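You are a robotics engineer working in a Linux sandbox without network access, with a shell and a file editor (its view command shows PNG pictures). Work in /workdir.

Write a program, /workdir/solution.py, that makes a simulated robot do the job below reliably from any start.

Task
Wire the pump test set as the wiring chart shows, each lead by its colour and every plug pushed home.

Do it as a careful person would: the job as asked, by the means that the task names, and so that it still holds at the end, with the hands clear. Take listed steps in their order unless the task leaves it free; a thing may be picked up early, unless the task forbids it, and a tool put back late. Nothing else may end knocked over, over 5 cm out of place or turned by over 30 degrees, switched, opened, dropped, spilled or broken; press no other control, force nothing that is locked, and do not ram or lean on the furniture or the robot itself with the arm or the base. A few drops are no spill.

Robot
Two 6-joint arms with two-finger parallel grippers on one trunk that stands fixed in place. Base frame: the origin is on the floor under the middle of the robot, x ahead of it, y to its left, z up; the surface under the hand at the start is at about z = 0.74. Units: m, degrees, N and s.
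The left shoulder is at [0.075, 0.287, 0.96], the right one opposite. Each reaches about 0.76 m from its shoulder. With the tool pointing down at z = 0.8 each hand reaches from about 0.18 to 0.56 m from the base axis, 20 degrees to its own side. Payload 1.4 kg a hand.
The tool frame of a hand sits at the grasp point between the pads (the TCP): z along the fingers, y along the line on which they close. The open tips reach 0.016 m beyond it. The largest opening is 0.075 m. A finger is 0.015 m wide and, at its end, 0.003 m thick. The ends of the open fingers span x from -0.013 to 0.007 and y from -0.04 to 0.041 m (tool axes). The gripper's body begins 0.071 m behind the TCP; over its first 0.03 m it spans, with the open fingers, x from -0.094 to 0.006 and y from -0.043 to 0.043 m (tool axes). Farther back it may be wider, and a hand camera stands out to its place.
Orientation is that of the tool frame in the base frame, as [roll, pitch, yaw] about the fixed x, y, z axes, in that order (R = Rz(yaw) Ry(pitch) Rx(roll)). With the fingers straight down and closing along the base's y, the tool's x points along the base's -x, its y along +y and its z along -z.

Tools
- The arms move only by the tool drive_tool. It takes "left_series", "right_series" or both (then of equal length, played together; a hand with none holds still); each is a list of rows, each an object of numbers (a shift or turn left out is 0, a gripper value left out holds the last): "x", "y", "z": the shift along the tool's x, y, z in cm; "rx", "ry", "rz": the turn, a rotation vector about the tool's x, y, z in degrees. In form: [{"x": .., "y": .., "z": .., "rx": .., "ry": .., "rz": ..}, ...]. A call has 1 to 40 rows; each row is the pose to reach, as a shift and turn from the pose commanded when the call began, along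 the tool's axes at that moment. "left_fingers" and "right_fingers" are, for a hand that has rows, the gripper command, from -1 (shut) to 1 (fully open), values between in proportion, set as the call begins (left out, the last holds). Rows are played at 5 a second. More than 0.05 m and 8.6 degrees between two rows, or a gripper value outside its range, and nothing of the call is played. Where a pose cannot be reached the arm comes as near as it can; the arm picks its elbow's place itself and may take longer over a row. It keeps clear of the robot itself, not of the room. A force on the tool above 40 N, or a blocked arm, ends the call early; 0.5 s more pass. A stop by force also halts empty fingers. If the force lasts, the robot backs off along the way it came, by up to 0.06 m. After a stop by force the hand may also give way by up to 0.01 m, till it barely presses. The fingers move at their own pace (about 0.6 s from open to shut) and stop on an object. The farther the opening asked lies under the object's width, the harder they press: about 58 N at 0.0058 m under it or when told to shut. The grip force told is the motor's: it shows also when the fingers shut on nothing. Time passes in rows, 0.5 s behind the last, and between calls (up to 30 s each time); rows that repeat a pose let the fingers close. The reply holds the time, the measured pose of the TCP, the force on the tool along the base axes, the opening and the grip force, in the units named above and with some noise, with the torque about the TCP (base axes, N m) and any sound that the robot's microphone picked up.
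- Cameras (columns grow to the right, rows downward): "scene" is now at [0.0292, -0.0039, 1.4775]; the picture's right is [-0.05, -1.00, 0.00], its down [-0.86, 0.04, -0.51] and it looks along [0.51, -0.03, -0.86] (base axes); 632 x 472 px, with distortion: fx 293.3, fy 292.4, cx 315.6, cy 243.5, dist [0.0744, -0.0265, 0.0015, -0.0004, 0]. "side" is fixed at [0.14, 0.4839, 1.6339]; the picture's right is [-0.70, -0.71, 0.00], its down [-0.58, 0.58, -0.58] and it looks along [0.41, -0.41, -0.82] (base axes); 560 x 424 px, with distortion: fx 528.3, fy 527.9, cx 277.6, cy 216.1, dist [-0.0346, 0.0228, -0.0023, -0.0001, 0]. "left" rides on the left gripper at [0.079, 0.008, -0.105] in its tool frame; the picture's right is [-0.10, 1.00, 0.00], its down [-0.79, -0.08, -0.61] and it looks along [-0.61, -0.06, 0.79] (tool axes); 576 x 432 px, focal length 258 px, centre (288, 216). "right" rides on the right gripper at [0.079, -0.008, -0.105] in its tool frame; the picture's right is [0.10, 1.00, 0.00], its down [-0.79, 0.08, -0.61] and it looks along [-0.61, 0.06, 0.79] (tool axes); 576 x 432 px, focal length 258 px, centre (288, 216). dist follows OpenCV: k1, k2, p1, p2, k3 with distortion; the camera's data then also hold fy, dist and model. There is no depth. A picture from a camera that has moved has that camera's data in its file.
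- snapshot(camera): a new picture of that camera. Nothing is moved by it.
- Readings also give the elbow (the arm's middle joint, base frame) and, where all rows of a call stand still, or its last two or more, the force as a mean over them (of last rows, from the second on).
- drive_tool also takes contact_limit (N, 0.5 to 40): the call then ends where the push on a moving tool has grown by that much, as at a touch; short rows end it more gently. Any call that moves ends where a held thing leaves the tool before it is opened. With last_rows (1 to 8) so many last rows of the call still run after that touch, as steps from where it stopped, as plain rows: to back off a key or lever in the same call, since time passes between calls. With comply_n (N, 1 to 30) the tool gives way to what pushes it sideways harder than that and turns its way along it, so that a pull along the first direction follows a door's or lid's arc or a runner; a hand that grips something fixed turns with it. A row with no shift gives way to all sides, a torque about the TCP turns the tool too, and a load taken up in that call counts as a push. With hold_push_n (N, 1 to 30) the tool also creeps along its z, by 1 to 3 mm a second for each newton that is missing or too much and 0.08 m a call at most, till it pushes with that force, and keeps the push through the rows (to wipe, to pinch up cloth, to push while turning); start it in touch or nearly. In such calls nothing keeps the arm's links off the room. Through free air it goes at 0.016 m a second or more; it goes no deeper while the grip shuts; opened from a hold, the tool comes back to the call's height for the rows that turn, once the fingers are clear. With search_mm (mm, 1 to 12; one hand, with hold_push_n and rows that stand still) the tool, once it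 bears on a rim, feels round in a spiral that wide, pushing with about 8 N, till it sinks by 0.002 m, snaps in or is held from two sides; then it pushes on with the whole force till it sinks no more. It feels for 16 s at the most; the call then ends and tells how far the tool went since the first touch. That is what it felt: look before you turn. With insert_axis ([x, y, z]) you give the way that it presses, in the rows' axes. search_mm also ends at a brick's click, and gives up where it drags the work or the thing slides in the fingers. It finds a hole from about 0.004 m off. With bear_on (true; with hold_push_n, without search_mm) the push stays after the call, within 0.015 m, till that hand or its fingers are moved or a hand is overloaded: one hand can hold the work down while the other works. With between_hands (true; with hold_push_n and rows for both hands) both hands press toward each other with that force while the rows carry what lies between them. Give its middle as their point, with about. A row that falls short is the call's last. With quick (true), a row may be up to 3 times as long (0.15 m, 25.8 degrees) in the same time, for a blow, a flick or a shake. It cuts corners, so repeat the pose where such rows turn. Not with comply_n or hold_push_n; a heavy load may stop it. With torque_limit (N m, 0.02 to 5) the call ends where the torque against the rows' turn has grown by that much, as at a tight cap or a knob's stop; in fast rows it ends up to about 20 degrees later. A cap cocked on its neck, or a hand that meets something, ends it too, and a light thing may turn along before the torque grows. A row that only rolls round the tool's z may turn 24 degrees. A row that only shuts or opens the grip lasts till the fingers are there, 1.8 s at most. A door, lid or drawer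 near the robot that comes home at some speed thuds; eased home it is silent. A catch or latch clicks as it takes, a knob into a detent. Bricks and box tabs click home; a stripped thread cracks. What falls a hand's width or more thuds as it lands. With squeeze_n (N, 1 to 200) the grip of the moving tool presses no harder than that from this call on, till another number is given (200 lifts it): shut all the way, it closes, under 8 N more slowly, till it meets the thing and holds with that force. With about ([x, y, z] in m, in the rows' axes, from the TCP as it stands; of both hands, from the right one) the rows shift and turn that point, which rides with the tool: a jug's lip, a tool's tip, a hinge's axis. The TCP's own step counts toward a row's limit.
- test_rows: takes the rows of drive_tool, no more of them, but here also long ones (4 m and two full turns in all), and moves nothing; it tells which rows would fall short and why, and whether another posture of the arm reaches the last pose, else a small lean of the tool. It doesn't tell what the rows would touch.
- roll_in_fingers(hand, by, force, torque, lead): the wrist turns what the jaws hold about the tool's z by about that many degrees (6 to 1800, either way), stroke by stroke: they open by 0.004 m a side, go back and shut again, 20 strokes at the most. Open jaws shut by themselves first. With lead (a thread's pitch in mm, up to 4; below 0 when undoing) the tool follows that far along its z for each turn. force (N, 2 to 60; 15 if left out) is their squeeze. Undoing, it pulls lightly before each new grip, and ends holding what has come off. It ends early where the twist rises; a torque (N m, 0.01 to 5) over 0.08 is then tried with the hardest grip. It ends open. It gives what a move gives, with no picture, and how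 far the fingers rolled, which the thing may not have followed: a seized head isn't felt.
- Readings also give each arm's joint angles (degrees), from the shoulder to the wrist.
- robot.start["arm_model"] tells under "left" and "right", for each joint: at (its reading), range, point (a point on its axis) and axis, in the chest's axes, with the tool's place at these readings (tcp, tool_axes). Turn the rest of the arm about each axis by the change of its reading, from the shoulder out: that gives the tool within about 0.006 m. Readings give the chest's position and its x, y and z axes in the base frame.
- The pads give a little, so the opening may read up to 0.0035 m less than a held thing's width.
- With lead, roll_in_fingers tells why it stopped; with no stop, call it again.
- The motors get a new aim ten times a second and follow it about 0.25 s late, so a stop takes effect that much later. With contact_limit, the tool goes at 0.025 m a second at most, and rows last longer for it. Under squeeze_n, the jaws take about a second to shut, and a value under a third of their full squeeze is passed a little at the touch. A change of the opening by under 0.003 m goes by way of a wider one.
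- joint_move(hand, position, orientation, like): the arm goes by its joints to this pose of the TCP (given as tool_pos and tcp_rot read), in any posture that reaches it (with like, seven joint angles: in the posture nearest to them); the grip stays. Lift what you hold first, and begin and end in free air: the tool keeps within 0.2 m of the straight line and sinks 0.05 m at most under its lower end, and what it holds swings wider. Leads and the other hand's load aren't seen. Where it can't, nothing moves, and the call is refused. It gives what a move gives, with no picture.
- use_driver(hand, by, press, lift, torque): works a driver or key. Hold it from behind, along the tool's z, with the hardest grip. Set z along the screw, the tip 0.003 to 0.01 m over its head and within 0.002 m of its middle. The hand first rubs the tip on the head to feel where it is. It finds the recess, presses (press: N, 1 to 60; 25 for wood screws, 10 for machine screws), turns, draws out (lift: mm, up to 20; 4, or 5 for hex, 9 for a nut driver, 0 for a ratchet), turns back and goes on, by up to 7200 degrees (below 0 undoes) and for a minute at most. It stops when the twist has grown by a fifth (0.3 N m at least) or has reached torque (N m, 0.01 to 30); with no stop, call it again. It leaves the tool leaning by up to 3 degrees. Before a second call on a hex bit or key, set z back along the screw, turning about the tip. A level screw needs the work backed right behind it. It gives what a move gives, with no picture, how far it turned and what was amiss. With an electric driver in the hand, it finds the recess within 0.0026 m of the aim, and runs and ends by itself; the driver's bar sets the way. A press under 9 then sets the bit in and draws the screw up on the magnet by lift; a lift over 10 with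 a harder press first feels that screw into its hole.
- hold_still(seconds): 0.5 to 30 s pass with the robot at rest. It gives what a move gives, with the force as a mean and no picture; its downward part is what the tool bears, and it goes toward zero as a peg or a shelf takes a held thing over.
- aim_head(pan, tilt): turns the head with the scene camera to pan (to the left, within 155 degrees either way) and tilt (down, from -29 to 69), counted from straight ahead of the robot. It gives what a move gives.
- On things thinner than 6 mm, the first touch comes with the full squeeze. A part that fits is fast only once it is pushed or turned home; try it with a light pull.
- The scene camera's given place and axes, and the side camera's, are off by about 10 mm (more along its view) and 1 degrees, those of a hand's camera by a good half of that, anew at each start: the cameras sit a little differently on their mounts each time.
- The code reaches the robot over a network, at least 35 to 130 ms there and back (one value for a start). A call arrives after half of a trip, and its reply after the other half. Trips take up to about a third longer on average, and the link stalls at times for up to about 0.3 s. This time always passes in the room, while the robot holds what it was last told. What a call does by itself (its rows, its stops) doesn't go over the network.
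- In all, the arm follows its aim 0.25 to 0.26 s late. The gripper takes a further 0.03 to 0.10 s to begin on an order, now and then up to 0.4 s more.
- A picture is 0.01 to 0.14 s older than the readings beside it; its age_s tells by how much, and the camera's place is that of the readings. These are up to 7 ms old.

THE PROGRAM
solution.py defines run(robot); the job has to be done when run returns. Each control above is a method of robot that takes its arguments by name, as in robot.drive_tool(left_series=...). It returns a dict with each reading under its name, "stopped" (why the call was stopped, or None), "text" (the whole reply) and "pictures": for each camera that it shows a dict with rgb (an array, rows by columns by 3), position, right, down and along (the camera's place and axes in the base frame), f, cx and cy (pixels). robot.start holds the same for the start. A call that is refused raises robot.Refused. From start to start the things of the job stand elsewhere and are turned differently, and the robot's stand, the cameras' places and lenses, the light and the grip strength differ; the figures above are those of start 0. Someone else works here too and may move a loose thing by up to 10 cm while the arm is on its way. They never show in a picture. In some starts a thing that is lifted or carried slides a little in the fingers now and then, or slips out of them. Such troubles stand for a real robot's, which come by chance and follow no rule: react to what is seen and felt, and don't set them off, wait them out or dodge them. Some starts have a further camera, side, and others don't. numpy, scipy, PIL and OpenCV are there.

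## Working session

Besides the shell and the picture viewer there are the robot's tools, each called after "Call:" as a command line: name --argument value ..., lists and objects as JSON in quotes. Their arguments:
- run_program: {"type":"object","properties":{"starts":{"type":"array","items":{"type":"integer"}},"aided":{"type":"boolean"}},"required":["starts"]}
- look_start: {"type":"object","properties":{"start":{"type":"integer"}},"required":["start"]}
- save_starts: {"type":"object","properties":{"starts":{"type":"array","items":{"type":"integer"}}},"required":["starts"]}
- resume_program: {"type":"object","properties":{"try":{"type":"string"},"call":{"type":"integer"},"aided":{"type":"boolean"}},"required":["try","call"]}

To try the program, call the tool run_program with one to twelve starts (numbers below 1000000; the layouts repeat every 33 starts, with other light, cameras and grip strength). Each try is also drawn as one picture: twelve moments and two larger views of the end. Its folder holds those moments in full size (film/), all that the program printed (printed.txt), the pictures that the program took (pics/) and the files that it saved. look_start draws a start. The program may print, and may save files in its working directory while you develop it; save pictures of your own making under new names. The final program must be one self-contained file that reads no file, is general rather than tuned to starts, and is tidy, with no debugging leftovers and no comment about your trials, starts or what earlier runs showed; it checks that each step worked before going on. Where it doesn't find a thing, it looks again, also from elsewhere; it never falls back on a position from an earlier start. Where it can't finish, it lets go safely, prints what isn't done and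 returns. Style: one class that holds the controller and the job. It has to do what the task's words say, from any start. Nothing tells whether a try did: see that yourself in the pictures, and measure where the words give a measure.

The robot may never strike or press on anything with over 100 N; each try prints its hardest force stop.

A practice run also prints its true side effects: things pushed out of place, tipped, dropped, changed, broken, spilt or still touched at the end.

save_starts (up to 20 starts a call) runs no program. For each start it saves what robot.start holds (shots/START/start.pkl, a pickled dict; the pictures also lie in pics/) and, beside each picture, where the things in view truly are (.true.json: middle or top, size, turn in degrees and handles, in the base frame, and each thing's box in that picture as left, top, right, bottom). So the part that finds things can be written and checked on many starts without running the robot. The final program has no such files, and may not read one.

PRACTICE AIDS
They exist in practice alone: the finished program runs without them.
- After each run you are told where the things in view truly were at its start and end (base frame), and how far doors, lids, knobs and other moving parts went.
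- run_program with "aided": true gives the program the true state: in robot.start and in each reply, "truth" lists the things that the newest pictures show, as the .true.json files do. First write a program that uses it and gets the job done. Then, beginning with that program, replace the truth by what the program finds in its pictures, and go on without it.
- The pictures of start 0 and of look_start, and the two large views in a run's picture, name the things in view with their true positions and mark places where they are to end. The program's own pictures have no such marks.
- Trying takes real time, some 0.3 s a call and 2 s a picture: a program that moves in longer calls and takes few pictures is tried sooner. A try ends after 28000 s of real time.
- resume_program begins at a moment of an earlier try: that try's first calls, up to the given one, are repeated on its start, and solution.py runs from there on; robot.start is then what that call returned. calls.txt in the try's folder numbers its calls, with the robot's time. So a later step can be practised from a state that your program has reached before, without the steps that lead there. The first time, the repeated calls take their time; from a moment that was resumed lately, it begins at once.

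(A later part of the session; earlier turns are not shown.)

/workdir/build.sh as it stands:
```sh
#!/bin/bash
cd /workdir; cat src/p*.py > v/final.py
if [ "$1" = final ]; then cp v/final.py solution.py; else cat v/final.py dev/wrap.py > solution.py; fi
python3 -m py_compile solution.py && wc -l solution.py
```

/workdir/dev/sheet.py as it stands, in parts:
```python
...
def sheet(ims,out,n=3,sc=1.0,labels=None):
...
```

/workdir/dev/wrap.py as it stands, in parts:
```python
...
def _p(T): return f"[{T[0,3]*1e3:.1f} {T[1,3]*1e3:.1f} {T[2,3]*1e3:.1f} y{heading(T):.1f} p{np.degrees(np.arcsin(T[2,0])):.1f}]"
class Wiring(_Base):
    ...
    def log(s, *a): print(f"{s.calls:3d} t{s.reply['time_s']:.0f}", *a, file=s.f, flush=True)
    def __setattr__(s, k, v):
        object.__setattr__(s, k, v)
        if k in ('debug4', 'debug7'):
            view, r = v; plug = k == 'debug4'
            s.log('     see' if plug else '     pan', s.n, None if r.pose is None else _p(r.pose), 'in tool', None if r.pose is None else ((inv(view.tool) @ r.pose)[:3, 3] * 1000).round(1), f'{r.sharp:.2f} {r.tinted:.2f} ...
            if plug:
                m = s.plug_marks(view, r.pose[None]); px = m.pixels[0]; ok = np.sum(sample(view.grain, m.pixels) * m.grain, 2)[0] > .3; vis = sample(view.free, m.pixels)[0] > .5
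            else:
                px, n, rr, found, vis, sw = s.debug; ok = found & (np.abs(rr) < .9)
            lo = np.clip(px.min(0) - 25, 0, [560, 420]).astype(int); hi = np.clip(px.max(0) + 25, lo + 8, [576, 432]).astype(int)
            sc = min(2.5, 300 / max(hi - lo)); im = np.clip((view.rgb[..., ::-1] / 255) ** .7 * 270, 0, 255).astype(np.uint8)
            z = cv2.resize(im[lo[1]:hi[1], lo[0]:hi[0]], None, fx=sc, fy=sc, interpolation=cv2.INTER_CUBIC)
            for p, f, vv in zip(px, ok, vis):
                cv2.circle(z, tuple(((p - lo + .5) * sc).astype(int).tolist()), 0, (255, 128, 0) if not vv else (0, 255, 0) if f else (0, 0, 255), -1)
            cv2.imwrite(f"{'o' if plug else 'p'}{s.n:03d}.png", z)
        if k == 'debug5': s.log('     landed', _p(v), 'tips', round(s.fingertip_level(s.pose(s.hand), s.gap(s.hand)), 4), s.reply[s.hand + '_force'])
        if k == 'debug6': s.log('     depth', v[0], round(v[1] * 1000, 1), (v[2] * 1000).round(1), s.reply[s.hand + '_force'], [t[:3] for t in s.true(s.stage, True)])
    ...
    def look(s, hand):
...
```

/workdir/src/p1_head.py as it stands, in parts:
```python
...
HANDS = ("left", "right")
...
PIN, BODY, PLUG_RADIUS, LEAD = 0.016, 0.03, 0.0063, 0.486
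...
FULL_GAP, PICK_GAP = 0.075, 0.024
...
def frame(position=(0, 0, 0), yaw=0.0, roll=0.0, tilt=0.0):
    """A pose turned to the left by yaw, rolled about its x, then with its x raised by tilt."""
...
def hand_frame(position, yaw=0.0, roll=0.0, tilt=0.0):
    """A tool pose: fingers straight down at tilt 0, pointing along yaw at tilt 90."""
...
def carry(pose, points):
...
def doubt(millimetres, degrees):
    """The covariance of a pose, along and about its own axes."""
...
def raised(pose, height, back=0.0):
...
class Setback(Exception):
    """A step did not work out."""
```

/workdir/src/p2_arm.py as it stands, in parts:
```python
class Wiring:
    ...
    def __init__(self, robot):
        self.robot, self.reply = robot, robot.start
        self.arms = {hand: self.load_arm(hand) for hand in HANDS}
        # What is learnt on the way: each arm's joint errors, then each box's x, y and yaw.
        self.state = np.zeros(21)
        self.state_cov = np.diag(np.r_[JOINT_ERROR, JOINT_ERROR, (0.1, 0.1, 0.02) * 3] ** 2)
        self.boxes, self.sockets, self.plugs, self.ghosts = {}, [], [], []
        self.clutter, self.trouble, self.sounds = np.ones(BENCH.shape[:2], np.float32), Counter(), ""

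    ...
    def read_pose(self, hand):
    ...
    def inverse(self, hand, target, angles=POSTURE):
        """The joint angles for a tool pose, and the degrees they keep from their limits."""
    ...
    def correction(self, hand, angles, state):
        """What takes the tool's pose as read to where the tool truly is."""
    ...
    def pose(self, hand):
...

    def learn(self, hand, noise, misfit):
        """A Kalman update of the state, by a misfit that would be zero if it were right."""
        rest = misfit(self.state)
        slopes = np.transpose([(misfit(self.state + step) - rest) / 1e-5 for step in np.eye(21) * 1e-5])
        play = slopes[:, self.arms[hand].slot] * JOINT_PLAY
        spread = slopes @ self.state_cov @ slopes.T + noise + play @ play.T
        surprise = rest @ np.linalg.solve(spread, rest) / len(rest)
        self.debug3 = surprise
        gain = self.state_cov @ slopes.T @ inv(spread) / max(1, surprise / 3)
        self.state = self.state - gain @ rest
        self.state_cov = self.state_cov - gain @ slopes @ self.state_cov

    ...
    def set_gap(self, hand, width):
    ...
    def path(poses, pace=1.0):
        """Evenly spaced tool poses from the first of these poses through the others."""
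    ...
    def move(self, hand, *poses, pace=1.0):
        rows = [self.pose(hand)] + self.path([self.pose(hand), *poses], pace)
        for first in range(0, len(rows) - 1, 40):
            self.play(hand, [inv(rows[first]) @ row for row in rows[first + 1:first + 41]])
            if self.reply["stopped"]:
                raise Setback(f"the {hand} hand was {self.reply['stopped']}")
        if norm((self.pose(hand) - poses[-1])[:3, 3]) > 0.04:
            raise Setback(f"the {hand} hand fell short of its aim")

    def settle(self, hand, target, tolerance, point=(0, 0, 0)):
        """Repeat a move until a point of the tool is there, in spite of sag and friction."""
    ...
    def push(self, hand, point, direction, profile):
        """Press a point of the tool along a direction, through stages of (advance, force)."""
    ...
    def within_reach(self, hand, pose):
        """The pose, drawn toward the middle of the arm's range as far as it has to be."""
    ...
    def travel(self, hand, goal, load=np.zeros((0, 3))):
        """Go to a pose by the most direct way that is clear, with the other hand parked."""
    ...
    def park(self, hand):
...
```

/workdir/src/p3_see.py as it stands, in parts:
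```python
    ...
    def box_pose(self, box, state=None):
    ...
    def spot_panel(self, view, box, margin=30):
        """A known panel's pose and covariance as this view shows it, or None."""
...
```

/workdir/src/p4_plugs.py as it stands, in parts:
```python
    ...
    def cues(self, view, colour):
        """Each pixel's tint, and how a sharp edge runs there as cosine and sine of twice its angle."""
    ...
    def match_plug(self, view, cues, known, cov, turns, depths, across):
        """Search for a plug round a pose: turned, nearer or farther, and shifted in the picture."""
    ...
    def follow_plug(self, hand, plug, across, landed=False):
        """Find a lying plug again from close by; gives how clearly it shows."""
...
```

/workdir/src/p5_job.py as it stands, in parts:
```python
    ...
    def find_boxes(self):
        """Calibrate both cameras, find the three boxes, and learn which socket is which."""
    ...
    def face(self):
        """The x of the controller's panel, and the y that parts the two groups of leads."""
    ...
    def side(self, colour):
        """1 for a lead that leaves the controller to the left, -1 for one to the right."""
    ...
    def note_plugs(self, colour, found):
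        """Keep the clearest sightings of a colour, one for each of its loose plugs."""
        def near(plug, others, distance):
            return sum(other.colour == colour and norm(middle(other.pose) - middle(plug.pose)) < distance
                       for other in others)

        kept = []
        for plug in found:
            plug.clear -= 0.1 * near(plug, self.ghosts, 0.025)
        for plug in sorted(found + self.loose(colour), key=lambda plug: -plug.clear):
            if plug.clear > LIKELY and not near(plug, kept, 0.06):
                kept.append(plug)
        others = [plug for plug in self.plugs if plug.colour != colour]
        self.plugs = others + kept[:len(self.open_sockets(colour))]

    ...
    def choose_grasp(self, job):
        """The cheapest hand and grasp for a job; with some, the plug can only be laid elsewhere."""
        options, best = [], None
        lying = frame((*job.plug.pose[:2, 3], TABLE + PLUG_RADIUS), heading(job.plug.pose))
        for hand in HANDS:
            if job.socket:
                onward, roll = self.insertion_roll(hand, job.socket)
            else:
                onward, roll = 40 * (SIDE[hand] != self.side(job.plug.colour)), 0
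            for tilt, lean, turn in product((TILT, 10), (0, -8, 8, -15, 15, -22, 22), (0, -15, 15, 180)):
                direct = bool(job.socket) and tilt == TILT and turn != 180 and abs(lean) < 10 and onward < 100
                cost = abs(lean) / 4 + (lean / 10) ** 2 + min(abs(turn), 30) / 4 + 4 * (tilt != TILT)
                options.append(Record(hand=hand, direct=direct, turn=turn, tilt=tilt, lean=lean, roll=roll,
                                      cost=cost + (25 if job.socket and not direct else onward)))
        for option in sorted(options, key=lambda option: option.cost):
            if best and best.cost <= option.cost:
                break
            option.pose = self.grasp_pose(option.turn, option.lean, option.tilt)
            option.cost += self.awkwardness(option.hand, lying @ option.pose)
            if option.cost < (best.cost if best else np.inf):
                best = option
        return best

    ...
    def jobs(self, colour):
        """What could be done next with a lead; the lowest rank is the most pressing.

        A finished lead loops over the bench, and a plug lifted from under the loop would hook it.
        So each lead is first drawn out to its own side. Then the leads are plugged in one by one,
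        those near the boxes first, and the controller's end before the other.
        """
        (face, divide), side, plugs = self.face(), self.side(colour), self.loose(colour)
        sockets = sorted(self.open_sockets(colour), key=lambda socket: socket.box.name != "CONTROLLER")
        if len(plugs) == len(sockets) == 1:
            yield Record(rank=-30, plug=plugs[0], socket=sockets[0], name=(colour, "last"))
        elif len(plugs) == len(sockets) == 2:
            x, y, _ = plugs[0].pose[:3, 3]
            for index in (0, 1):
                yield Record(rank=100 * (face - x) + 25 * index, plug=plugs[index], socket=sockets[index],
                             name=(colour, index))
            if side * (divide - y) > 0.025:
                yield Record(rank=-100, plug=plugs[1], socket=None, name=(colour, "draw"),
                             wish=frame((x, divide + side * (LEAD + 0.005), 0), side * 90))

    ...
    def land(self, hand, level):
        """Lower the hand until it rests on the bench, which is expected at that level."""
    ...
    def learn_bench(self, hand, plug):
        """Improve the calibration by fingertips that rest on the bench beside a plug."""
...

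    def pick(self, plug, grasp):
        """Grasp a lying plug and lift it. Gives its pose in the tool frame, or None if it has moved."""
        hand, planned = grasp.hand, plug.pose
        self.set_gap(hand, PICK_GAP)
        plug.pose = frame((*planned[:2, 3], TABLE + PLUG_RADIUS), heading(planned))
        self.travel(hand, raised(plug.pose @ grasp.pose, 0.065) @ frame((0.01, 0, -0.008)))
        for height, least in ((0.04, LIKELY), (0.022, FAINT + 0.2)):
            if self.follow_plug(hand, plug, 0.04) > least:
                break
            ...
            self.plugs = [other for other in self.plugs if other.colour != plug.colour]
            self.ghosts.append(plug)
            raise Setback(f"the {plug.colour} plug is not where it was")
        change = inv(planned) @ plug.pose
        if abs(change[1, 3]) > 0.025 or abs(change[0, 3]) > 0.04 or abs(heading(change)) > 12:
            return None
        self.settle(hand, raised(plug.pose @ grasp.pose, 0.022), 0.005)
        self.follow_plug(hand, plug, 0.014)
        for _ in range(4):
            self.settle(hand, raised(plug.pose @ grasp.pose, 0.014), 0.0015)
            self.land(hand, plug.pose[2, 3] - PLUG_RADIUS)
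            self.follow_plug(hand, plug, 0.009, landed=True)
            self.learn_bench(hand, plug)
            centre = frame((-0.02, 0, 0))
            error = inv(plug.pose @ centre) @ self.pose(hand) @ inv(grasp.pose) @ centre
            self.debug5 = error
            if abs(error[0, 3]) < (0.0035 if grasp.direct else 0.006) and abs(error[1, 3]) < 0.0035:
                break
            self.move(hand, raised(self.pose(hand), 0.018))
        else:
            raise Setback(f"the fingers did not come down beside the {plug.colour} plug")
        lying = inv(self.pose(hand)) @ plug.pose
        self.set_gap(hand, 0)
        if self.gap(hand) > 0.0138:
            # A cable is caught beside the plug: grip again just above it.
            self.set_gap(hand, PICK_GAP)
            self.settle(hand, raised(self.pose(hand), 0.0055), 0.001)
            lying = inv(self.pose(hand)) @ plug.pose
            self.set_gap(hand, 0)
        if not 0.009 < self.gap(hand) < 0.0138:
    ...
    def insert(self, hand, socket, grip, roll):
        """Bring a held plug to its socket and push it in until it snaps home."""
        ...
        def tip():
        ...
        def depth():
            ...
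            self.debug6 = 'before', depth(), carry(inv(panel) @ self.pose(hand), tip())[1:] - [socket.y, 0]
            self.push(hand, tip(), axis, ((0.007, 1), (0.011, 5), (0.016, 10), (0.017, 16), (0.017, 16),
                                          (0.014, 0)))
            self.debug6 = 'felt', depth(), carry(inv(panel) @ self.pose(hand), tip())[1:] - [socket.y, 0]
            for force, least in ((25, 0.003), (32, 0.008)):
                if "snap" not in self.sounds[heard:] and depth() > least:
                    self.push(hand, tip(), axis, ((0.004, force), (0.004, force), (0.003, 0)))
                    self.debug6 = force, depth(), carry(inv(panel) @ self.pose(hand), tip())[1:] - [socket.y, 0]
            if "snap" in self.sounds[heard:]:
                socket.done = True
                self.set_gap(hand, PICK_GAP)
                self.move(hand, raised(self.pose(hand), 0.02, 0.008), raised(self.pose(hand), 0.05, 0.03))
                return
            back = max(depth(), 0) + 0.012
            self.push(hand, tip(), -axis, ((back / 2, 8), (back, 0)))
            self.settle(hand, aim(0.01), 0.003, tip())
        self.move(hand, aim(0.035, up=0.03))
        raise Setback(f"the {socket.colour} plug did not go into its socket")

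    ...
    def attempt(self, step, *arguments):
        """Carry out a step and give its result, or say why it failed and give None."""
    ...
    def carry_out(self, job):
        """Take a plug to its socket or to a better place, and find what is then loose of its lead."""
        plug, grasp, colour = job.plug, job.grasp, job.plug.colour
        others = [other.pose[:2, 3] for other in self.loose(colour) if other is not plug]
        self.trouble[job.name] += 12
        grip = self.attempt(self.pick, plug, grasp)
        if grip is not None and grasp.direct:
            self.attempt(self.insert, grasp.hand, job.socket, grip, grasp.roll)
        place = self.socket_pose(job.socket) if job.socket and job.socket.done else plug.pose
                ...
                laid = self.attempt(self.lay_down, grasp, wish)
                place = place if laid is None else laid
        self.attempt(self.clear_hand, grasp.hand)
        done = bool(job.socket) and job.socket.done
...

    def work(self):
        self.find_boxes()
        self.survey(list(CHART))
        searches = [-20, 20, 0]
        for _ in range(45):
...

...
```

```bash
cd /workdir && python3 - <<'E'
import re
def sub(f,a,b):
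    s=open(f).read(); assert s.count(a)==1,(f,a,s.count(a)); open(f,'w').write(s.replace(a,b))
f='src/p2_arm.py'
sub(f,'''    def learn(self, hand, noise, misfit):''','''    def as_read(self, hand, pose):
        """What the readings will tell when the tool truly has this pose."""
        angles = self.inverse(hand, pose, self.angles(hand))[0] - self.state[self.arms[hand].slot]
        return inv(self.correction(hand, angles, self.state)) @ pose

    def learn(self, hand, noise, misfit):''')
sub(f,'''        rows = [self.pose(hand)] + self.path([self.pose(hand), *poses], pace)
''','''        way = [self.read_pose(hand)] + [self.as_read(hand, pose) for pose in poses]
        rows = way[:1] + self.path(way, pace)
''')
f='src/p5_job.py'
sub(f,'''            plug.clear -= 0.1 * near(plug, self.ghosts, 0.025)''','''            plug.clear -= 0.15 * max(0, near(plug, self.ghosts, 0.025) - 1)''')
sub(f,'''            if side * (divide - y) > 0.025:
''','''            looped = any(socket.done and self.side(socket.colour) != side for socket in self.sockets)
            if side * (divide - y) > 0.025 and (looped or colour not in self.drawn):
''')
sub(f,'''        for _ in range(4):
            self.settle(hand, raised(plug.pose @ grasp.pose, 0.014), 0.0015)
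            self.land(hand, plug.pose[2, 3] - PLUG_RADIUS)
            self.follow_plug(hand, plug, 0.009, landed=True)
            self.learn_bench(hand, plug)
            centre = frame((-0.02, 0, 0))
            error = inv(plug.pose @ centre) @ self.pose(hand) @ inv(grasp.pose) @ centre
            self.debug5 = error
            if abs(error[0, 3]) < (0.0035 if grasp.direct else 0.006) and abs(error[1, 3]) < 0.0035:
                break
            self.move(hand, raised(self.pose(hand), 0.018))
        else:
            raise Setback(f"the fingers did not come down beside the {plug.colour} plug")
''','''        self.straddle(plug, grasp)
''')
sub(f,'''    def pick(self, plug, grasp):''','''    def straddle(self, plug, grasp):
        """Set the open fingers down on both sides of a plug, again if they are too far off."""
        def offset():
            centre = frame((-0.02, 0, 0))
            return (inv(plug.pose @ centre) @ self.pose(hand) @ inv(grasp.pose) @ centre)[:2, 3]

        hand, shift = grasp.hand, np.array([-0.005, 0])
        for allowed in (0.0035, 0.0045, 0.0055, 0.0065):
            self.settle(hand, raised(plug.pose @ frame((*shift, 0)) @ grasp.pose, 0.014), 0.0015)
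            self.land(hand, plug.pose[2, 3] - PLUG_RADIUS)
            shift = 0.7 * (shift - offset())
            self.follow_plug(hand, plug, 0.009, landed=True)
            self.learn_bench(hand, plug)
            along, across = np.abs(offset())
            self.debug5 = offset(), shift
            if along < (allowed if grasp.direct else 0.0065) and across < 0.0035:
                return
            self.move(hand, raised(self.pose(hand), 0.018))
        raise Setback(f"the fingers did not come down beside the {plug.colour} plug")

    def pick(self, plug, grasp):''')
sub(f,'''            if "snap" in self.sounds[heard:]:
                socket.done = True
''','''            if "snap" in self.sounds[heard:]:
                socket.done = True
                self.push(hand, tip(), axis, ((0.002, 22), (0.002, 22), (0.001, 0)))
                self.debug6 = 'seated', depth(), carry(inv(panel) @ self.pose(hand), tip())[1:] - [socket.y, 0]
''')
sub(f,'''                place = place if laid is None else laid
''','''                if laid is not None:
                    place = laid
                    self.drawn += [colour] * (not job.socket)
''')
sub('src/p2_arm.py','self.boxes, self.sockets, self.plugs, self.ghosts = {}, [], [], []','self.boxes, self.sockets, self.plugs, self.ghosts, self.drawn = {}, [], [], [], []')
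sub('dev/wrap.py',"s.log('     landed', _p(v), ","s.log('     landed', (v[0] * 1000).round(1), 'shift', (v[1] * 1000).round(1), ")
sub(f,'''    def work(self):
        self.find_boxes()
''','''    def inspect(self):
        """Look at each box from above, and see that the plugs in it are home."""
        for box in self.boxes.values():
            x, y, _ = self.box_pose(box)[:3, 3]
            hand = HANDS[int(y < self.face()[1])]
            self.set_gap(hand, FULL_GAP)
            self.travel(hand, self.within_reach(hand, hand_frame((x - 0.075, y, 0.9), tilt=10)))
            view = self.look(hand)
            panel = self.spot_panel(view, box)
            self.debug8 = box.name, panel and self.debug2
            panel = self.box_pose(box) if panel is None else panel[0]
            for socket in self.sockets:
                if socket.box is box and socket.done:
                    home = panel @ frame((0, socket.y, 0))
                    found = self.match_plug(view, self.cues(view, socket.colour), home,
                                            doubt((8, 1, 0.5), (20, 2, 2)), [np.eye(4)], [0], 0.016)
                    self.debug4 = view, found
                    self.debug8 = socket.colour, ((inv(home) @ found.pose)[:3, 3] * 1000).round(1)

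    def work(self):
        self.find_boxes()
''')
sub(f,'''        for hand in HANDS:
            self.park(hand)
''','''        self.attempt(self.inspect)
        for hand in HANDS:
            self.park(hand)
''')
sub('dev/wrap.py',"        if k == 'debug5':","        if k == 'debug8': s.log('  inspect', *v)\n        if k == 'debug5':")
E
./build.sh
```

```text
1400 solution.py
```

Call:
run_program --starts '[3,5,6,7]' --aided true

```text
start 3: the program ran to its end; ended at 1308 s after 861 calls; force stops 0; side effects: none; picture: runs/024_start3/film.png
truly, at the start (base frame, m): blue patch lead middle [0.257, -0.13, 0.743]; blue plug middle [0.269, 0.098, 0.746], turned -3.0 degrees; blue plug middle [0.244, -0.358, 0.746], turned -3.0 degrees; red patch lead middle [0.4, -0.008, 0.745]; red plug middle [0.294, 0.191, 0.746], turned 32.0 degrees; red plug middle [0.429, -0.225, 0.746], turned -13.0 degrees; yellow patch lead middle [0.395, -0.099, 0.744]; yellow plug middle [0.449, 0.121, 0.746], turned 170.0 degrees; yellow plug middle [0.358, -0.322, 0.746], turned -3.0 degrees; black patch lead middle [0.377, 0.011, 0.746]; black plug middle [0.379, 0.238, 0.746], turned -4.0 degrees; black plug middle [0.343, -0.213, 0.746], turned -18.0 degrees; brown patch lead middle [0.387, -0.1, 0.743]; brown plug middle [0.391, 0.128, 0.747], turned 0.0 degrees; brown plug middle [0.398, -0.328, 0.746], turned 1.0 degrees
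truly, at the end (base frame, m): blue patch lead middle [0.334, -0.184, 0.765]; blue plug middle [0.448, -0.09, 0.785], turned -90.0 degrees; blue plug middle [0.448, -0.268, 0.785], turned 89.0 degrees; red patch lead middle [0.338, 0.131, 0.765]; red plug middle [0.448, 0.241, 0.785], turned -89.0 degrees; red plug middle [0.448, 0.05, 0.785], turned 91.0 degrees; yellow patch lead middle [0.335, -0.224, 0.765]; yellow plug middle [0.448, -0.13, 0.785], turned 90.0 degrees; yellow plug middle [0.448, -0.31, 0.785], turned 90.0 degrees; black patch lead middle [0.346, 0.095, 0.777]; black plug middle [0.448, 0.199, 0.785], turned -91.0 degrees; black plug middle [0.448, 0.01, 0.785], turned 90.0 degrees; brown patch lead middle [0.359, -0.203, 0.771]; brown plug middle [0.448, -0.05, 0.785], turned -89.0 degrees; brown plug middle [0.448, -0.352, 0.785], turned 89.0 degrees; torn diaphragm middle [0.29, 0.54, 0.749], turned -20.0 degrees
calls 860 done 10 cpu 300

start 5: the program ran to its end; ended at 2487 s after 1527 calls; force stops 0; side effects: none; picture: runs/024_start5/film.png
truly, at the start (base frame, m): blue patch lead middle [0.316, -0.043, 0.744]; blue plug middle [0.302, 0.184, 0.746], turned 4.0 degrees; blue plug middle [0.329, -0.271, 0.746], turned 4.0 degrees; red patch lead middle [0.322, 0.079, 0.744]; red plug middle [0.316, 0.306, 0.746], turned 1.0 degrees; red plug middle [0.327, -0.149, 0.746], turned -1.0 degrees; yellow patch lead middle [0.391, -0.069, 0.743]; yellow plug middle [0.383, 0.158, 0.746], turned 2.0 degrees; yellow plug middle [0.399, -0.297, 0.746], turned 2.0 degrees; black patch lead middle [0.456, 0.056, 0.743]; black plug middle [0.43, 0.282, 0.746], turned 5.0 degrees; black plug middle [0.481, -0.171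, 0.746], turned 6.0 degrees; brown patch lead middle [0.436, -0.052, 0.743]; brown plug middle [0.419, 0.174, 0.746], turned 8.0 degrees; brown plug middle [0.436, -0.28, 0.746], turned -1.0 degrees
truly, at the end (base frame, m): blue patch lead middle [0.3, -0.026, 0.743]; blue plug middle [0.316, 0.202, 0.747], turned -5.0 degrees; blue plug middle [0.302, -0.254, 0.746], turned 1.0 degrees; red patch lead middle [0.349, 0.245, 0.754]; red plug middle [0.498, 0.291, 0.785], turned 90.0 degrees; red plug middle [0.315, 0.071, 0.747], turned 5.0 degrees; yellow patch lead middle [0.384, -0.176, 0.764]; yellow plug middle [0.498, -0.08, 0.785], turned -89.0 degrees; yellow plug middle [0.498, -0.26, 0.785], turned 90.0 degrees; black patch lead middle [0.385, 0.149, 0.764]; black plug middle [0.498, 0.249, 0.785], turned -90.0 degrees; black plug middle [0.498, 0.06, 0.785], turned 91.0 degrees; brown patch lead middle [0.409, -0.153, 0.77]; brown plug middle [0.498, 0.0, 0.785], turned -88.0 degrees; brown plug middle [0.498, -0.302, 0.785], turned 90.0 degrees; torn diaphragm middle [0.34, 0.59, 0.749], turned -20.0 degrees
calls 1526 done 7 cpu 673

start 6: the program ran to its end; ended at 1814 s after 1174 calls; force stops 1, the hardest at 40 N; side effects: none; picture: runs/024_start6/film.png
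truly, at the start (base frame, m): blue patch lead middle [0.397, -0.137, 0.746]; blue plug middle [0.44, 0.086, 0.746], turned -7.0 degrees; blue plug middle [0.332, -0.355, 0.746], turned -20.0 degrees; red patch lead middle [0.415, 0.088, 0.745]; red plug middle [0.395, 0.316, 0.747], turned 4.0 degrees; red plug middle [0.422, -0.14, 0.746], turned -177.0 degrees; yellow patch lead middle [0.318, -0.039, 0.743]; yellow plug middle [0.314, 0.189, 0.746], turned 1.0 degrees; yellow plug middle [0.323, -0.267, 0.746], turned 1.0 degrees; black patch lead middle [0.359, 0.047, 0.743]; black plug middle [0.354, 0.274, 0.746], turned 1.0 degrees; black plug middle [0.367, -0.181, 0.746], turned 4.0 degrees; brown patch lead middle [0.406, -0.065, 0.743]; brown plug middle [0.424, 0.162, 0.746], turned -178.0 degrees; brown plug middle [0.385, -0.291, 0.746], turned -4.0 degrees; wiring chart middle [0.72, -0.102, 0.873], turned -87.0 degrees
truly, at the end (base frame, m): blue patch lead middle [0.335, -0.137, 0.767]; blue plug middle [0.448, -0.04, 0.785], turned 90.0 degrees; blue plug middle [0.448, -0.218, 0.785], turned 90.0 degrees; red patch lead middle [0.335, 0.194, 0.764]; red plug middle [0.448, 0.291, 0.785], turned -91.0 degrees; red plug middle [0.448, 0.1, 0.785], turned -92.0 degrees; yellow patch lead middle [0.335, -0.167, 0.764]; yellow plug middle [0.448, -0.08, 0.785], turned -89.0 degrees; yellow plug middle [0.448, -0.26, 0.785], turned 90.0 degrees; black patch lead middle [0.339, 0.14, 0.764]; black plug middle [0.448, 0.249, 0.785], turned -89.0 degrees; black plug middle [0.442, 0.06, 0.785], turned 91.0 degrees; brown patch lead middle [0.36, -0.152, 0.77]; brown plug middle [0.448, 0.0, 0.785], turned 90.0 degrees; brown plug middle [0.448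, -0.302, 0.785], turned 90.0 degrees; torn diaphragm middle [0.29, 0.59, 0.749], turned -20.0 degrees
calls 1173 done 10 cpu 440

start 7: the program ran to its end; ended at 1241 s after 734 calls; force stops 0; side effects: none; picture: runs/024_start7/film.png
truly, at the start (base frame, m): blue patch lead middle [0.276, -0.064, 0.743]; blue plug middle [0.344, 0.145, 0.746], turned -36.0 degrees; blue plug middle [0.299, -0.284, 0.746], turned -163.0 degrees; red patch lead middle [0.318, -0.003, 0.743]; red plug middle [0.309, 0.225, 0.746], turned 3.0 degrees; red plug middle [0.33, -0.231, 0.746], turned 2.0 degrees; yellow patch lead middle [0.406, -0.148, 0.743]; yellow plug middle [0.378, 0.076, 0.746], turned 15.0 degrees; yellow plug middle [0.42, -0.374, 0.746], turned 6.0 degrees; black patch lead middle [0.384, 0.01, 0.743]; black plug middle [0.367, 0.237, 0.746], turned 6.0 degrees; black plug middle [0.41, -0.215, 0.746], turned 11.0 degrees; brown patch lead middle [0.466, 0.039, 0.743]; brown plug middle [0.474, 0.267, 0.746], turned -2.0 degrees; brown plug middle [0.459, -0.189, 0.746], turned -2.0 degrees
truly, at the end (base frame, m): blue patch lead middle [0.383, -0.133, 0.765]; blue plug middle [0.498, -0.04, 0.785], turned -90.0 degrees; blue plug middle [0.498, -0.218, 0.785], turned -90.0 degrees; red patch lead middle [0.385, 0.191, 0.764]; red plug middle [0.498, 0.291, 0.785], turned -89.0 degrees; red plug middle [0.498, 0.1, 0.785], turned 91.0 degrees; yellow patch lead middle [0.384, -0.177, 0.765]; yellow plug middle [0.498, -0.08, 0.785], turned -88.0 degrees; yellow plug middle [0.498, -0.26, 0.785], turned 89.0 degrees; black patch lead middle [0.387, 0.15, 0.765]; black plug middle [0.498, 0.249, 0.785], turned -90.0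 degrees; black plug middle [0.498, 0.06, 0.785], turned 91.0 degrees; brown patch lead middle [0.42, -0.171, 0.768]; brown plug middle [0.496, 0.0, 0.785], turned -86.0 degrees; brown plug middle [0.494, -0.302, 0.785], turned 90.0 degrees; torn diaphragm middle [0.34, 0.59, 0.749], turned -20.0 degrees
calls 733 done 10 cpu 279
```

```bash
cd /workdir && dev/sum.sh 024_start3 024_start5 024_start6 024_start7; grep -h "inspect" runs/024_start*/log.txt | cut -c1-100
```

```text
== 024_start3
154 ('red', 'draw') [293.4 199.5 y122.1 left lay turn=180  tries 0  >>is no place to lay the
234 ('red', 'last') [210.4 249.8 y131.1 right direct  tries 0  >>bench was not felt.  
258 ('red', 'last') [198.2 265.6 y131.0 right direct  tries 0  >>bench was not felt.  
280 ('red', 'last') [198.7 265.7 y130.1 right direct  tries 0  >>bench was not felt.  
303 ('yellow', 0) [428.0 -37.6 y79.1 right direct lean=-8 tries 5  SNAP
411 ('brown', 0) [415.7 -29.7 y85.1 right direct lean=-8 tries 5  SNAP
494 ('red', 'last') [196.1 266.7 y131.5 right direct  tries 0  >>bench was not felt.  
516 ('black', 0) [347.3 -13.7 y-92.3 left direct  tries 0  >>black plug is not where it
536 ('red', 'last') [198.4 265.0 y130.9 right direct  tries 0  >>bench was not felt.  
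615 ('black', 0) [276.8 2.0 y-110.0 left direct  tries 0  >>fingers did not come down beside
655 ('red', 'last') [201.1 280.7 y119.3 right direct  tries 0 
659 ('red', 'last') [205.2 296.1 y103.6 right direct  tries 0  >>bench was not felt.  
680 ('black', 0) [275.5 -0.7 y-108.8 left direct  tries 0  >>fingers did not come down beside
784 ('red', 'last') [208.4 296.5 y103.4 right direct  tries 0  >>bench was not felt.  
26 jobs
== 024_start5
157 ('blue', 'draw') [331.4 -273.7 y-85.8 right lay turn=15  tries 0  >>blue plug is not where it
494 ('blue', 0) [345.0 30.9 y105.1 right direct  tries 6  >>blue plug did not go into
595 ('red', 0) [341.6 52.5 y-88.2 left direct  tries 0  >>red plug is not where it
660 ('blue', 0) [328.7 43.5 y69.3 right direct  tries 0  >>blue plug is not where it
715 ('red', 0) [319.8 72.3 y-86.8 left direct  tries 0  >>red plug is not where it
761 ('blue', 0) [329.4 30.7 y87.1 right direct  tries 0  >>blue plug is not where it
800 ('red', 0) [317.0 64.0 y-85.1 left direct  tries 0  >>red plug is not where it
839 ('blue', 1) [331.9 -447.5 y-88.7 right direct  tries 0  >>blue plug is not where it
880 ('red', 1) [334.7 531.8 y86.4 left direct  tries 0  >>red plug is not where it
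924 ('blue', 0) [318.0 35.4 y90.7 right direct  tries 0  >>blue plug is not where it
986 ('red', 0) [308.8 63.0 y-83.7 left direct  tries 0  >>red plug is not where it
1046 ('blue', 1) [310.9 -444.2 y-88.6 right direct  tries 0  >>blue plug is not where it
1090 ('red', 1) [324.3 526.4 y87.7 left direct  tries 0  >>red plug is not where it
1161 ('blue', 0) [312.5 36.7 y91.2 right direct  tries 0  >>blue plug is not where it
1226 ('red', 0) [307.4 65.8 y-84.9 left direct  tries 0  >>red plug is not where it
1339 ('red', 'last') [508.5 471.6 y-93.7 left lay turn=15 tilt=10  tries 0  >>fingers did not close on the
1420 ('red', 'last') [424.5 417.7 y-79.2 left direct turn=15  tries 0  >>red plug is not where it
1453 ('red', 'last') [424.0 417.2 y-76.2 left direct  tries 0  >>red plug is not where it
1486 ('red', 'last') [511.9 456.5 y-74.2 left direct  tries 0  >>red plug is not where it
45 jobs
== 024_start6
185 ('blue', 'draw') [355.3 -405.1 y-86.2 right lay  tries 0  >>blue plug is not where it
198 ('red', 0) [446.8 52.7 y-78.4 left direct lean=8 tries 0  >>red plug is not where it
212 ('brown', 0) [427.1 13.5 y86.8 right direct lean=-8 tries 0  >>fingers did not come down beside
262 ('blue', 0) [420.5 -126.3 y70.0 right direct  tries 0  >>fingers did not come down beside
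369 ('brown', 0) [442.9 10.4 y69.5 right direct lean=-8 tries 0  >>fingers did not come down beside
462 ('yellow', 'last') [321.5 -430.1 y-77.1 right direct  tries 3  SNAP
520 ('blue', 0) [424.7 -124.9 y62.0 right direct  tries 2  SNAP
585 ('red', 0) [407.0 41.6 y-81.7 left direct  tries 0  >>left hand was stopped in row
616 ('brown', 1) [402.9 -468.9 y-88.1 right direct  tries 0  >>brown plug is not where it
701 ('red', 1) [364.2 516.6 y90.9 left direct  tries 0  >>red plug is not where it
753 ('red', 0) [389.1 37.9 y-83.9 left direct  tries 6  >>red plug did not go into
878 ('brown', 0) [394.9 22.5 y84.8 right direct turn=-15  tries 0  >>brown plug is not where it
1009 ('red', 0) [345.5 48.2 y-66.0 left direct  tries 6  >>red plug did not go into
30 jobs
== 024_start7
285 ('black', 'last') [392.9 410.1 y80.8 left direct  tries 6  >>black plug did not go into
391 ('yellow', 0) [381.4 18.6 y99.5 right direct  tries 0  >>yellow plug is not where it
402 ('yellow', 'draw') [396.3 -227.0 y-107.9 right lay turn=180  tries 0  >>right hand fell short of its >>right hand fell short o
424 ('yellow', 'draw') [401.1 -308.9 y-99.1 right lay turn=15  tries 0  >>right hand fell short of its >>right hand was stopped in
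450 ('yellow', 'draw') [403.8 -324.8 y-91.5 right lay  tries 0  >>right hand fell short of its >>right hand fell short of its >>ri
554 ('red', 0) [320.1 46.6 y-98.2 left direct  tries 0 
22 jobs
853 t1289   inspect ARRAY (0.8705065250396729, np.float64(0.9415584415584416))
853 t1289   inspect red [-1.1  0.3  0.1]
853 t1289   inspect black [-1.1 -0.3 -0. ]
857 t1298   inspect CONTROLLER (0.7393184900283813, np.float64(0.9395604395604396))
857 t1298   inspect red [-0.6  0.2  0.2]
857 t1298   inspect black [-0.3  0.3  0.2]
857 t1298   inspect brown [-1.   0.1  0.2]
857 t1298   inspect blue [ 0.7 -0.3 -0.3]
857 t1298   inspect yellow [ 0.7 -0.1 -0.2]
859 t1304   inspect MOTOR (0.6522019505500793, np.float64(0.9287305122494433))
859 t1304   inspect brown [-0.4 -0.2 -0.2]
859 t1304   inspect blue [-0.6  0.1  0.8]
859 t1304   inspect yellow [-0.5 -0.2  0.2]
1520 t2470   inspect ARRAY (0.8606806993484497, np.float64(0.9415584415584416))
1520 t2470   inspect red [-1.1  0.   0.4]
1520 t2470   inspect black [-0.8  0.1  0.3]
1523 t2478   inspect CONTROLLER (0.8594188690185547, np.float64(0.967966573816156))
1523 t2478   inspect black [ 0.9  0.3 -1. ]
1523 t2478   inspect brown [-0.9 -0.2 -0.2]
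1523 t2478   inspect yellow [ 0.4 -0.3 -0.5]
1525 t2483   inspect MOTOR (0.8167865872383118, np.float64(0.955456570155902))
1525 t2483   inspect brown [-0.1  0.4  0.1]
1525 t2483   inspect yellow [-0.1  0.3 -0.3]
1166 t1797   inspect ARRAY (0.7747477293014526, np.float64(0.9285714285714286))
1166 t1797   inspect red [ 0.2  0.2 -0.7]
1166 t1797   inspect black [-0.8  0.1  0.2]
1170 t1806   inspect CONTROLLER (0.7796590328216553, np.float64(0.946236559139785))
1170 t1806   inspect red [-0.9 -0.1  0.6]
1170 t1806   inspect black [-6.1  0.8 -3.1]
1170 t1806   inspect brown [-0.1 -0.1  0. ]
1170 t1806   inspect blue [-0.5  0.1  0. ]
1170 t1806   inspect yellow [-0.3 -0.1 -0.1]
1172 t1810   inspect MOTOR (0.669785737991333, np.float64(0.9309576837416481))
1172 t1810   inspect brown [-0.2 -0.   0.1]
1172 t1810   inspect blue [-1.   0.4  0.7]
1172 t1810   inspect yellow [-1.1 -0.1  0.2]
726 t1221   inspect ARRAY (0.8963737487792969, np.float64(0.9577922077922078))
726 t1221   inspect red [-2.4  0.4  0.3]
726 t1221   inspect black [-0.2 -0.5  0.1]
730 t1230   inspect CONTROLLER (0.8036950826644897, np.float64(0.9507323568575233))
730 t1230   inspect red [-0.9  0.1  0.3]
730 t1230   inspect black [-0.7  0.4  0.1]
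730 t1230   inspect brown [-2.4  0.   0.2]
730 t1230   inspect blue [-0.5  0.3 -0.1]
730 t1230   inspect yellow [-0.  -0.1 -0.2]
732 t1236   inspect MOTOR (0.7122994065284729, np.float64(0.9354120267260579))
732 t1236   inspect brown [-3.4 -0.2 -0.4]
732 t1236   inspect blue [-1.3  0.1  0.1]
732 t1236   inspect yellow [-0.4  0.   0.1]
```

```bash
cd /workdir && awk '$1>=494 && $1<=800' runs/024_start5/log.txt | grep -v " pan " | cut -c1-150 | head -90; python3 dev/rv.py 024_start5 3 0.8 $(awk '$1>=595 && $1<=720 && $3=="see"{print $4}' runs/024_start5/log.txt | head -6)
```

```text
494 t804 JOB ('blue', 0) [345.0 30.9 744.6 y105.1 p0.0] CONT V right direct turn=0 tilt=37 lean=0 roll=0 cost=0
496 t808      see 496 [337.6 38.1 747.5 y105.9 p1.6] in tool [ 5.5  3.4 89.7] 0.68 1.00
498 t811      see 498 [336.6 39.7 747.0 y105.4 p0.6] in tool [-6.7 -1.8 43.8] 0.72 1.00
508 t820      see 508 [337.6 38.5 748.4 y105.0 p0.3] in tool [-18.2   1.6  27.5] 0.67 0.98
508 t820      landed [ 4.6 -2. ] shift [-1.2  2.2] tips 0.7434 [-2.1, -2.8, 6.5]
519 t828      see 519 [339.0 33.7 749.7 y105.5 p-1.6] in tool [-19.3  -0.4  26.6] 0.68 0.94
519 t828      landed [-1.6 -0.2] shift [-0.3  1.4] tips 0.7432 [-2.4, -2.9, 7.5]
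520 t830      gap 0.0118 55.0
523 t834      see 523 [457.5 -28.4 868.6 y2.5 p-1.4] in tool [-19.5   0.2  27.1] 0.35 0.00
527 t839      see 527 [481.6 -28.2 787.4 y1.0 p1.7] in tool [-20.    0.4  28.1] 0.36 0.00
527 t839      depth grip 1.6 [-1.] [-2.3, -4.3, -1.3] [(0.469, -0.04, 0.786)]
529 t842      depth before -6.0 [ 0.2 -1.9] [-1.6, -1.5, 0.0] [(0.476, -0.041, 0.784)]
530 t846      depth felt 10.7 [ 1.  -0.8] [5.3, 4.4, -1.9] [(0.493, -0.04, 0.785)]
531 t850      depth 25 12.7 [ 0.7 -0.5] [4.8, 4.3, -1.1] [(0.495, -0.04, 0.784)]
532 t854      !! stopped in row 13 (right hand): the arm was blocked; the commanded pos None [-4.0, -2.6, -1.4]
532 t854      depth 32 12.1 [-0.5 -1. ] [-4.0, -2.6, -1.4] [(0.494, -0.04, 0.785)]
535 t857      see 535 [485.2 -29.8 786.3 y0.8 p-1.6] in tool [-18.    0.5  26.8] 0.37 0.00
535 t857      depth grip 0.7 [-1.3] [4.1, 3.2, -2.4] [(0.476, -0.044, 0.785)]
541 t863      settle 6 0.6 [ 0.2 -0.2  0.1]
541 t863      depth before -5.8 [ 0.4 -3.8] [0.3, 0.4, 0.6] [(0.477, -0.038, 0.783)]
542 t867      depth felt 9.7 [ 0.5 -2.4] [2.3, 1.6, 2.9] [(0.493, -0.04, 0.784)]
543 t871      depth 25 12.5 [-1.6 -2.4] [2.0, 0.7, 1.8] [(0.495, -0.04, 0.784)]
544 t874      !! stopped in row 13 (right hand): the arm was blocked; the commanded pos None [-2.2, -1.9, -0.9]
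544 t874      depth 32 12.7 [-2.6 -2.5] [-2.2, -1.9, -0.9] [(0.494, -0.04, 0.785)]
549 t880      see 549 [482.1 -27.2 787.5 y0.7 p-1.6] in tool [-17.1   0.4  26.3] 0.37 0.00
549 t880      depth grip 0.9 [-1.4] [-0.2, 1.0, 1.2] [(0.473, -0.039, 0.785)]
552 t883      depth before -6.3 [ 0.2 -0.1] [-2.7, -0.9, -1.6] [(0.477, -0.04, 0.785)]
553 t887      depth felt 0.3 [-0.2 -0.9] [0.9, 2.7, -0.3] [(0.483, -0.041, 0.786)]
557 t890      see 557 [485.5 -28.3 788.3 y1.2 p-2.5] in tool [-18.7   0.5  28.7] 0.40 0.00
557 t890      depth grip 3.8 [-1.7] [3.6, 2.9, -1.0] [(0.474, -0.042, 0.786)]
560 t893      depth before -6.7 [ 2.  -1.3] [0.5, -1.1, -1.5] [(0.474, -0.039, 0.785)]
561 t898      depth felt 2.0 [5.2 0.2] [-1.5, 1.3, 3.2] [(0.481, -0.033, 0.787)]
565 t901      see 565 [480.3 -26.6 789.7 y-0.0 p-1.0] in tool [-16.5   0.2  28.5] 0.39 0.00
565 t901      depth grip -0.2 [-1.9] [1.2, 1.3, -0.2] [(0.47, -0.038, 0.788)]
568 t904      depth before -5.9 [-2.1 -2. ] [3.8, 5.2, -1.5] [(0.478, -0.043, 0.785)]
569 t908      depth felt 1.6 [-0.2 -4.9] [-6.4, -4.2, 1.9] [(0.485, -0.041, 0.783)]
574 t912      see 574 [486.6 -27.3 790.8 y1.6 p-1.1] in tool [-17.5   0.2  29.5] 0.39 0.00
574 t912      depth grip 1.8 [-2.] [-1.1, -0.9, 1.7] [(0.476, -0.04, 0.789)]
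575 t914      depth before -7.0 [ 0.4 -5.8] [-3.3, -5.2, 1.3] [(0.475, -0.04, 0.782)]
576 t918      depth felt 9.0 [ 0.7 -5. ] [-4.1, -4.5, 1.3] [(0.491, -0.04, 0.782)]
577 t922      depth 25 10.1 [ 0.6 -4.4] [-2.9, -2.3, 1.9] [(0.492, -0.04, 0.782)]
578 t927      depth 32 12.4 [-1.1 -4.3] [0.8, 2.1, 1.2] [(0.493, -0.04, 0.783)]
583 t934   >> Setback: the blue plug did not go into its socket.
588 t941   laid [316.1 33.2 746.3 y90.0 p0.0] wish [339.2 33.2 750.2 y105.5 p0.0]
589 t942   done 6
594 t953 survey 5 blue[343 -361 y-41]1.60 blue[329 44 y69]1.59
595 t953 JOB ('red', 0) [341.6 52.5 744.6 y-88.2 p-0.0] CONT P+ left direct turn=0 tilt=37 lean=0 roll=0 cost=0
598 t960      see 598 [324.2 36.4 733.4 y-84.4 p-3.7] in tool [  6.  -16.6 105.2] 0.28 0.54
600 t963      see 600 [331.5 40.9 746.4 y-76.7 p3.4] in tool [-1.8 -7.4 63.7] 0.20 0.51
601 t966   >> Setback: the red plug is not where it was.
602 t967   done 6
621 t1004 survey 19 red[272 -123 y-104]1.65 red[384 318 y76]1.39
622 t1004 JOB ('red', 'draw') [383.7 318.1 745.3 y75.5 p0.0] left lay turn=0 tilt=37 lean=0 roll=0 cost=0
625 t1010      see 625 [378.5 328.3 746.3 y76.4 p-1.1] in tool [ 4.7  7.2 94. ] 0.67 1.00
627 t1014      see 627 [379.6 328.4 747.5 y75.6 p0.8] in tool [-5.1 -1.8 41.6] 0.67 0.93
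637 t1022      see 637 [379.3 326.8 747.8 y75.8 p-1.1] in tool [-18.5   3.5  26.9] 0.67 0.95
637 t1022      landed [ 0.3 -4. ] shift [0.  2.7] tips 0.7419 [-3.1, -0.7, 5.3]
645 t1029      see 645 [378.5 325.0 748.5 y76.1 p-0.8] in tool [-17.8  -2.   25.6] 0.65 0.92
645 t1029      landed [0.4 1.1] shift [-0.1  1. ] tips 0.7418 [-2.5, 0.4, 5.5]
646 t1030      gap 0.0118 55.0
653 t1039   laid [306.2 533.3 746.3 y90.0 p0.0] wish [272.3 533.3 0.0 y90.0 p0.0]
654 t1040   done 6
659 t1051 survey 5 red[315 531 y87]1.63 red[320 72 y-87]1.48
660 t1051 JOB ('blue', 0) [328.7 43.5 742.7 y69.3 p0.0] CONT V right direct turn=0 tilt=37 lean=0 roll=0 cost=0
664 t1061      see 664 [311.8 70.3 743.5 y77.3 p0.6] in tool [ -1.9  25.5 102.5] 0.24 0.40
666 t1065      see 666 [311.0 89.4 748.7 y87.6 p1.4] in tool [-22.7  31.4  74.9] 0.42 0.32
667 t1069   >> Setback: the blue plug is not where it was.
668 t1070   done 6
688 t1103 survey 20 blue[304 -234 y-89]1.68 blue[330 241 y82]1.59
689 t1103 JOB ('blue', 'draw') [303.6 -234.2 745.4 y-89.1 p-0.0] right lay turn=0 tilt=10 lean=0 roll=0 cost=4
693 t1112      see 693 [299.4 -239.8 743.9 y-89.4 p-0.2] in tool [-19.1  -2.9  85.8] 0.62 1.00
695 t1116      see 695 [300.1 -241.4 743.9 y-89.9 p0.8] in tool [-13.6  -1.3  35.7] 0.62 1.00
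699 t1120      see 699 [299.8 -241.1 744.7 y-89.8 p1.5] in tool [-17.   -0.9  15. ] 0.62 0.99
699 t1120      landed [-0.7  1.1] shift [-1.1 -0.4] tips 0.7403 [-0.9, -0.2, 6.1]
700 t1122      gap 0.012 54.8
708 t1131   laid [326.2 -448.8 746.3 y-90.0 p-0.0] wish [330.0 -448.8 0.0 y-90.0 p-0.0]
709 t1132   done 6
714 t1142 survey 5 blue[331 -451 y-88]1.65 blue[329 31 y87]1.61
715 t1142 JOB ('red', 0) [319.8 72.3 747.1 y-86.8 p-0.0] CONT P+ left direct turn=0 tilt=37 lean=0 roll=0 cost=0
719 t1154      see 719 [320.5 50.7 742.0 y-64.4 p-0.1] in tool [ -1.6   1.7 106.3] 0.31 0.47
721 t1158      see 721 [321.2 54.4 745.6 y-60.2 p2.5] in tool [-5.9  3.2 68.1] 0.21 0.43
722 t1163   >> Setback: the red plug is not where it was.
723 t1164   done 6
733 t1187 survey 10 red[291 316 y90]1.70 red[331 -133 y-84]1.54
734 t1187 JOB ('red', 'draw') [290.9 315.9 744.7 y89.7 p0.0] left lay turn=-15 tilt=37 lean=0 roll=0 cost=4
738 t1198      see 738 [288.0 329.7 744.2 y91.5 p0.3] in tool [ 2.8 12.4 92.7] 0.65 0.98
740 t1203      see 740 [288.1 332.9 745.6 y92.4 p0.9] in tool [-4.9  7.  43.5] 0.65 0.94
746 t1209      see 746 [290.2 333.0 746.6 y90.7 p1.9] in tool [-19.5   5.7  30.1] 0.59 0.90
746 t1209      landed [ 3. -3.] shift [1.1 0.9] tips 0.7428 [-1.7, -0.6, 9.5]
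747 t1211      gap 0.0117 55.0
```

```bash
cd /workdir && cat > dev/scenes.py <<'E'
"""python3 dev/scenes.py run first last ncols scale -> v/a.png of the scene snapshots before each job"""
import sys,glob,os,re,cv2,numpy as np; sys.path.insert(0,'/workdir/dev')
from sheet import sheet
run,a,b,nc,sc=sys.argv[1],int(sys.argv[2]),int(sys.argv[3]),int(sys.argv[4]),float(sys.argv[5])
ps=sorted([f for f in glob.glob(f'/workdir/runs/{run}/pics/*_scene.png') if int(os.path.basename(f).split('_')[0])>0],key=lambda f:int(os.path.basename(f).split('_')[0]))
jobs=[' '.join([l.split()[0]]+[w.strip("(',)") for w in l.split()[3:5]]) for l in open(f'/workdir/runs/{run}/log.txt') if ' JOB ' in l]+['end']*9
sel=[(p,j) for p,j in zip(ps,jobs)][a:b]
sheet([cv2.imread(p)[150:335,70:560] for p,j in sel],'/workdir/v/a.png',nc,sc,[j for p,j in sel])
E
python3 dev/scenes.py 024_start5 0 18 3 1.1; grep "JOB\|laid" runs/024_start5/log.txt | cut -c1-110 | head -24
```

```text
 32 t99 JOB ('yellow', 'draw') [401.5 -301.2 746.5 y-86.6 p-0.0] right lay turn=0 tilt=37 lean=0 roll=0 cost=0
 52 t128   laid [375.1 -450.1 746.3 y-90.0 p-0.0] wish [373.6 -450.1 0.0 y-90.0 p-0.0]
 59 t140 JOB ('brown', 'draw') [437.6 -283.8 743.2 y-90.0 p-0.0] right lay turn=0 tilt=37 lean=0 roll=0 cost=2
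 80 t170   laid [415.4 -449.4 746.3 y-90.0 p-0.0] wish [408.9 -449.4 0.0 y-90.0 p-0.0]
 87 t183 JOB ('red', 'draw') [303.0 319.8 745.8 y92.8 p0.0] left lay turn=-15 tilt=37 lean=0 roll=0 cost=4
116 t223   laid [355.7 533.0 746.3 y90.0 p0.0] wish [326.7 533.0 0.0 y90.0 p0.0]
123 t236 JOB ('black', 'draw') [417.8 300.5 742.9 y95.8 p0.0] left lay turn=-15 tilt=37 lean=0 roll=0 cost=4
150 t273   laid [325.5 533.1 746.3 y90.0 p0.0] wish [483.2 533.1 0.0 y90.0 p0.0]
157 t286 JOB ('blue', 'draw') [331.4 -273.7 746.8 y-85.8 p-0.0] right lay turn=15 tilt=37 lean=0 roll=0 cost=4
186 t353 JOB ('blue', 'draw') [320.6 -159.9 745.6 y-93.8 p-0.0] right lay turn=180 tilt=37 lean=0 roll=0 cost=
223 t418   laid [435.9 -389.2 746.3 y-90.0 p-0.0] wish [284.6 -449.2 0.0 y-90.0 p-0.0]
230 t430 JOB ('black', 0) [425.9 59.1 744.2 y-76.1 p-0.0] CONT P- left direct turn=0 tilt=37 lean=0 roll=0 cos
263 t485 JOB ('blue', 'draw') [444.5 -394.3 744.0 y-84.4 p-0.0] right lay turn=0 tilt=37 lean=0 roll=0 cost=0
296 t523   laid [345.9 -449.1 746.3 y-90.0 p-0.0] wish [343.7 -449.1 0.0 y-90.0 p-0.0]
303 t534 JOB ('black', 'last') [327.9 406.8 739.5 y78.7 p0.0] ARRA _ left direct turn=0 tilt=37 lean=0 roll=0 
329 t581 JOB ('brown', 0) [419.1 39.2 743.4 y89.3 p0.0] CONT U right direct turn=0 tilt=37 lean=0 roll=0 cost=
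375 t644 JOB ('brown', 'last') [399.7 -342.7 743.6 y-70.1 p-0.0] MOTO U right direct turn=0 tilt=37 lean=0 rol
412 t694 JOB ('yellow', 0) [380.0 38.1 744.9 y89.7 p0.0] CONT W right direct turn=0 tilt=37 lean=0 roll=0 cost
461 t756 JOB ('yellow', 'last') [379.9 -430.7 747.2 y-76.7 p-0.0] MOTO W right direct turn=0 tilt=37 lean=0 ro
494 t804 JOB ('blue', 0) [345.0 30.9 744.6 y105.1 p0.0] CONT V right direct turn=0 tilt=37 lean=0 roll=0 cost=
588 t941   laid [316.1 33.2 746.3 y90.0 p0.0] wish [339.2 33.2 750.2 y105.5 p0.0]
595 t953 JOB ('red', 0) [341.6 52.5 744.6 y-88.2 p-0.0] CONT P+ left direct turn=0 tilt=37 lean=0 roll=0 cost=
622 t1004 JOB ('red', 'draw') [383.7 318.1 745.3 y75.5 p0.0] left lay turn=0 tilt=37 lean=0 roll=0 cost=0
653 t1039   laid [306.2 533.3 746.3 y90.0 p0.0] wish [272.3 533.3 0.0 y90.0 p0.0]
```

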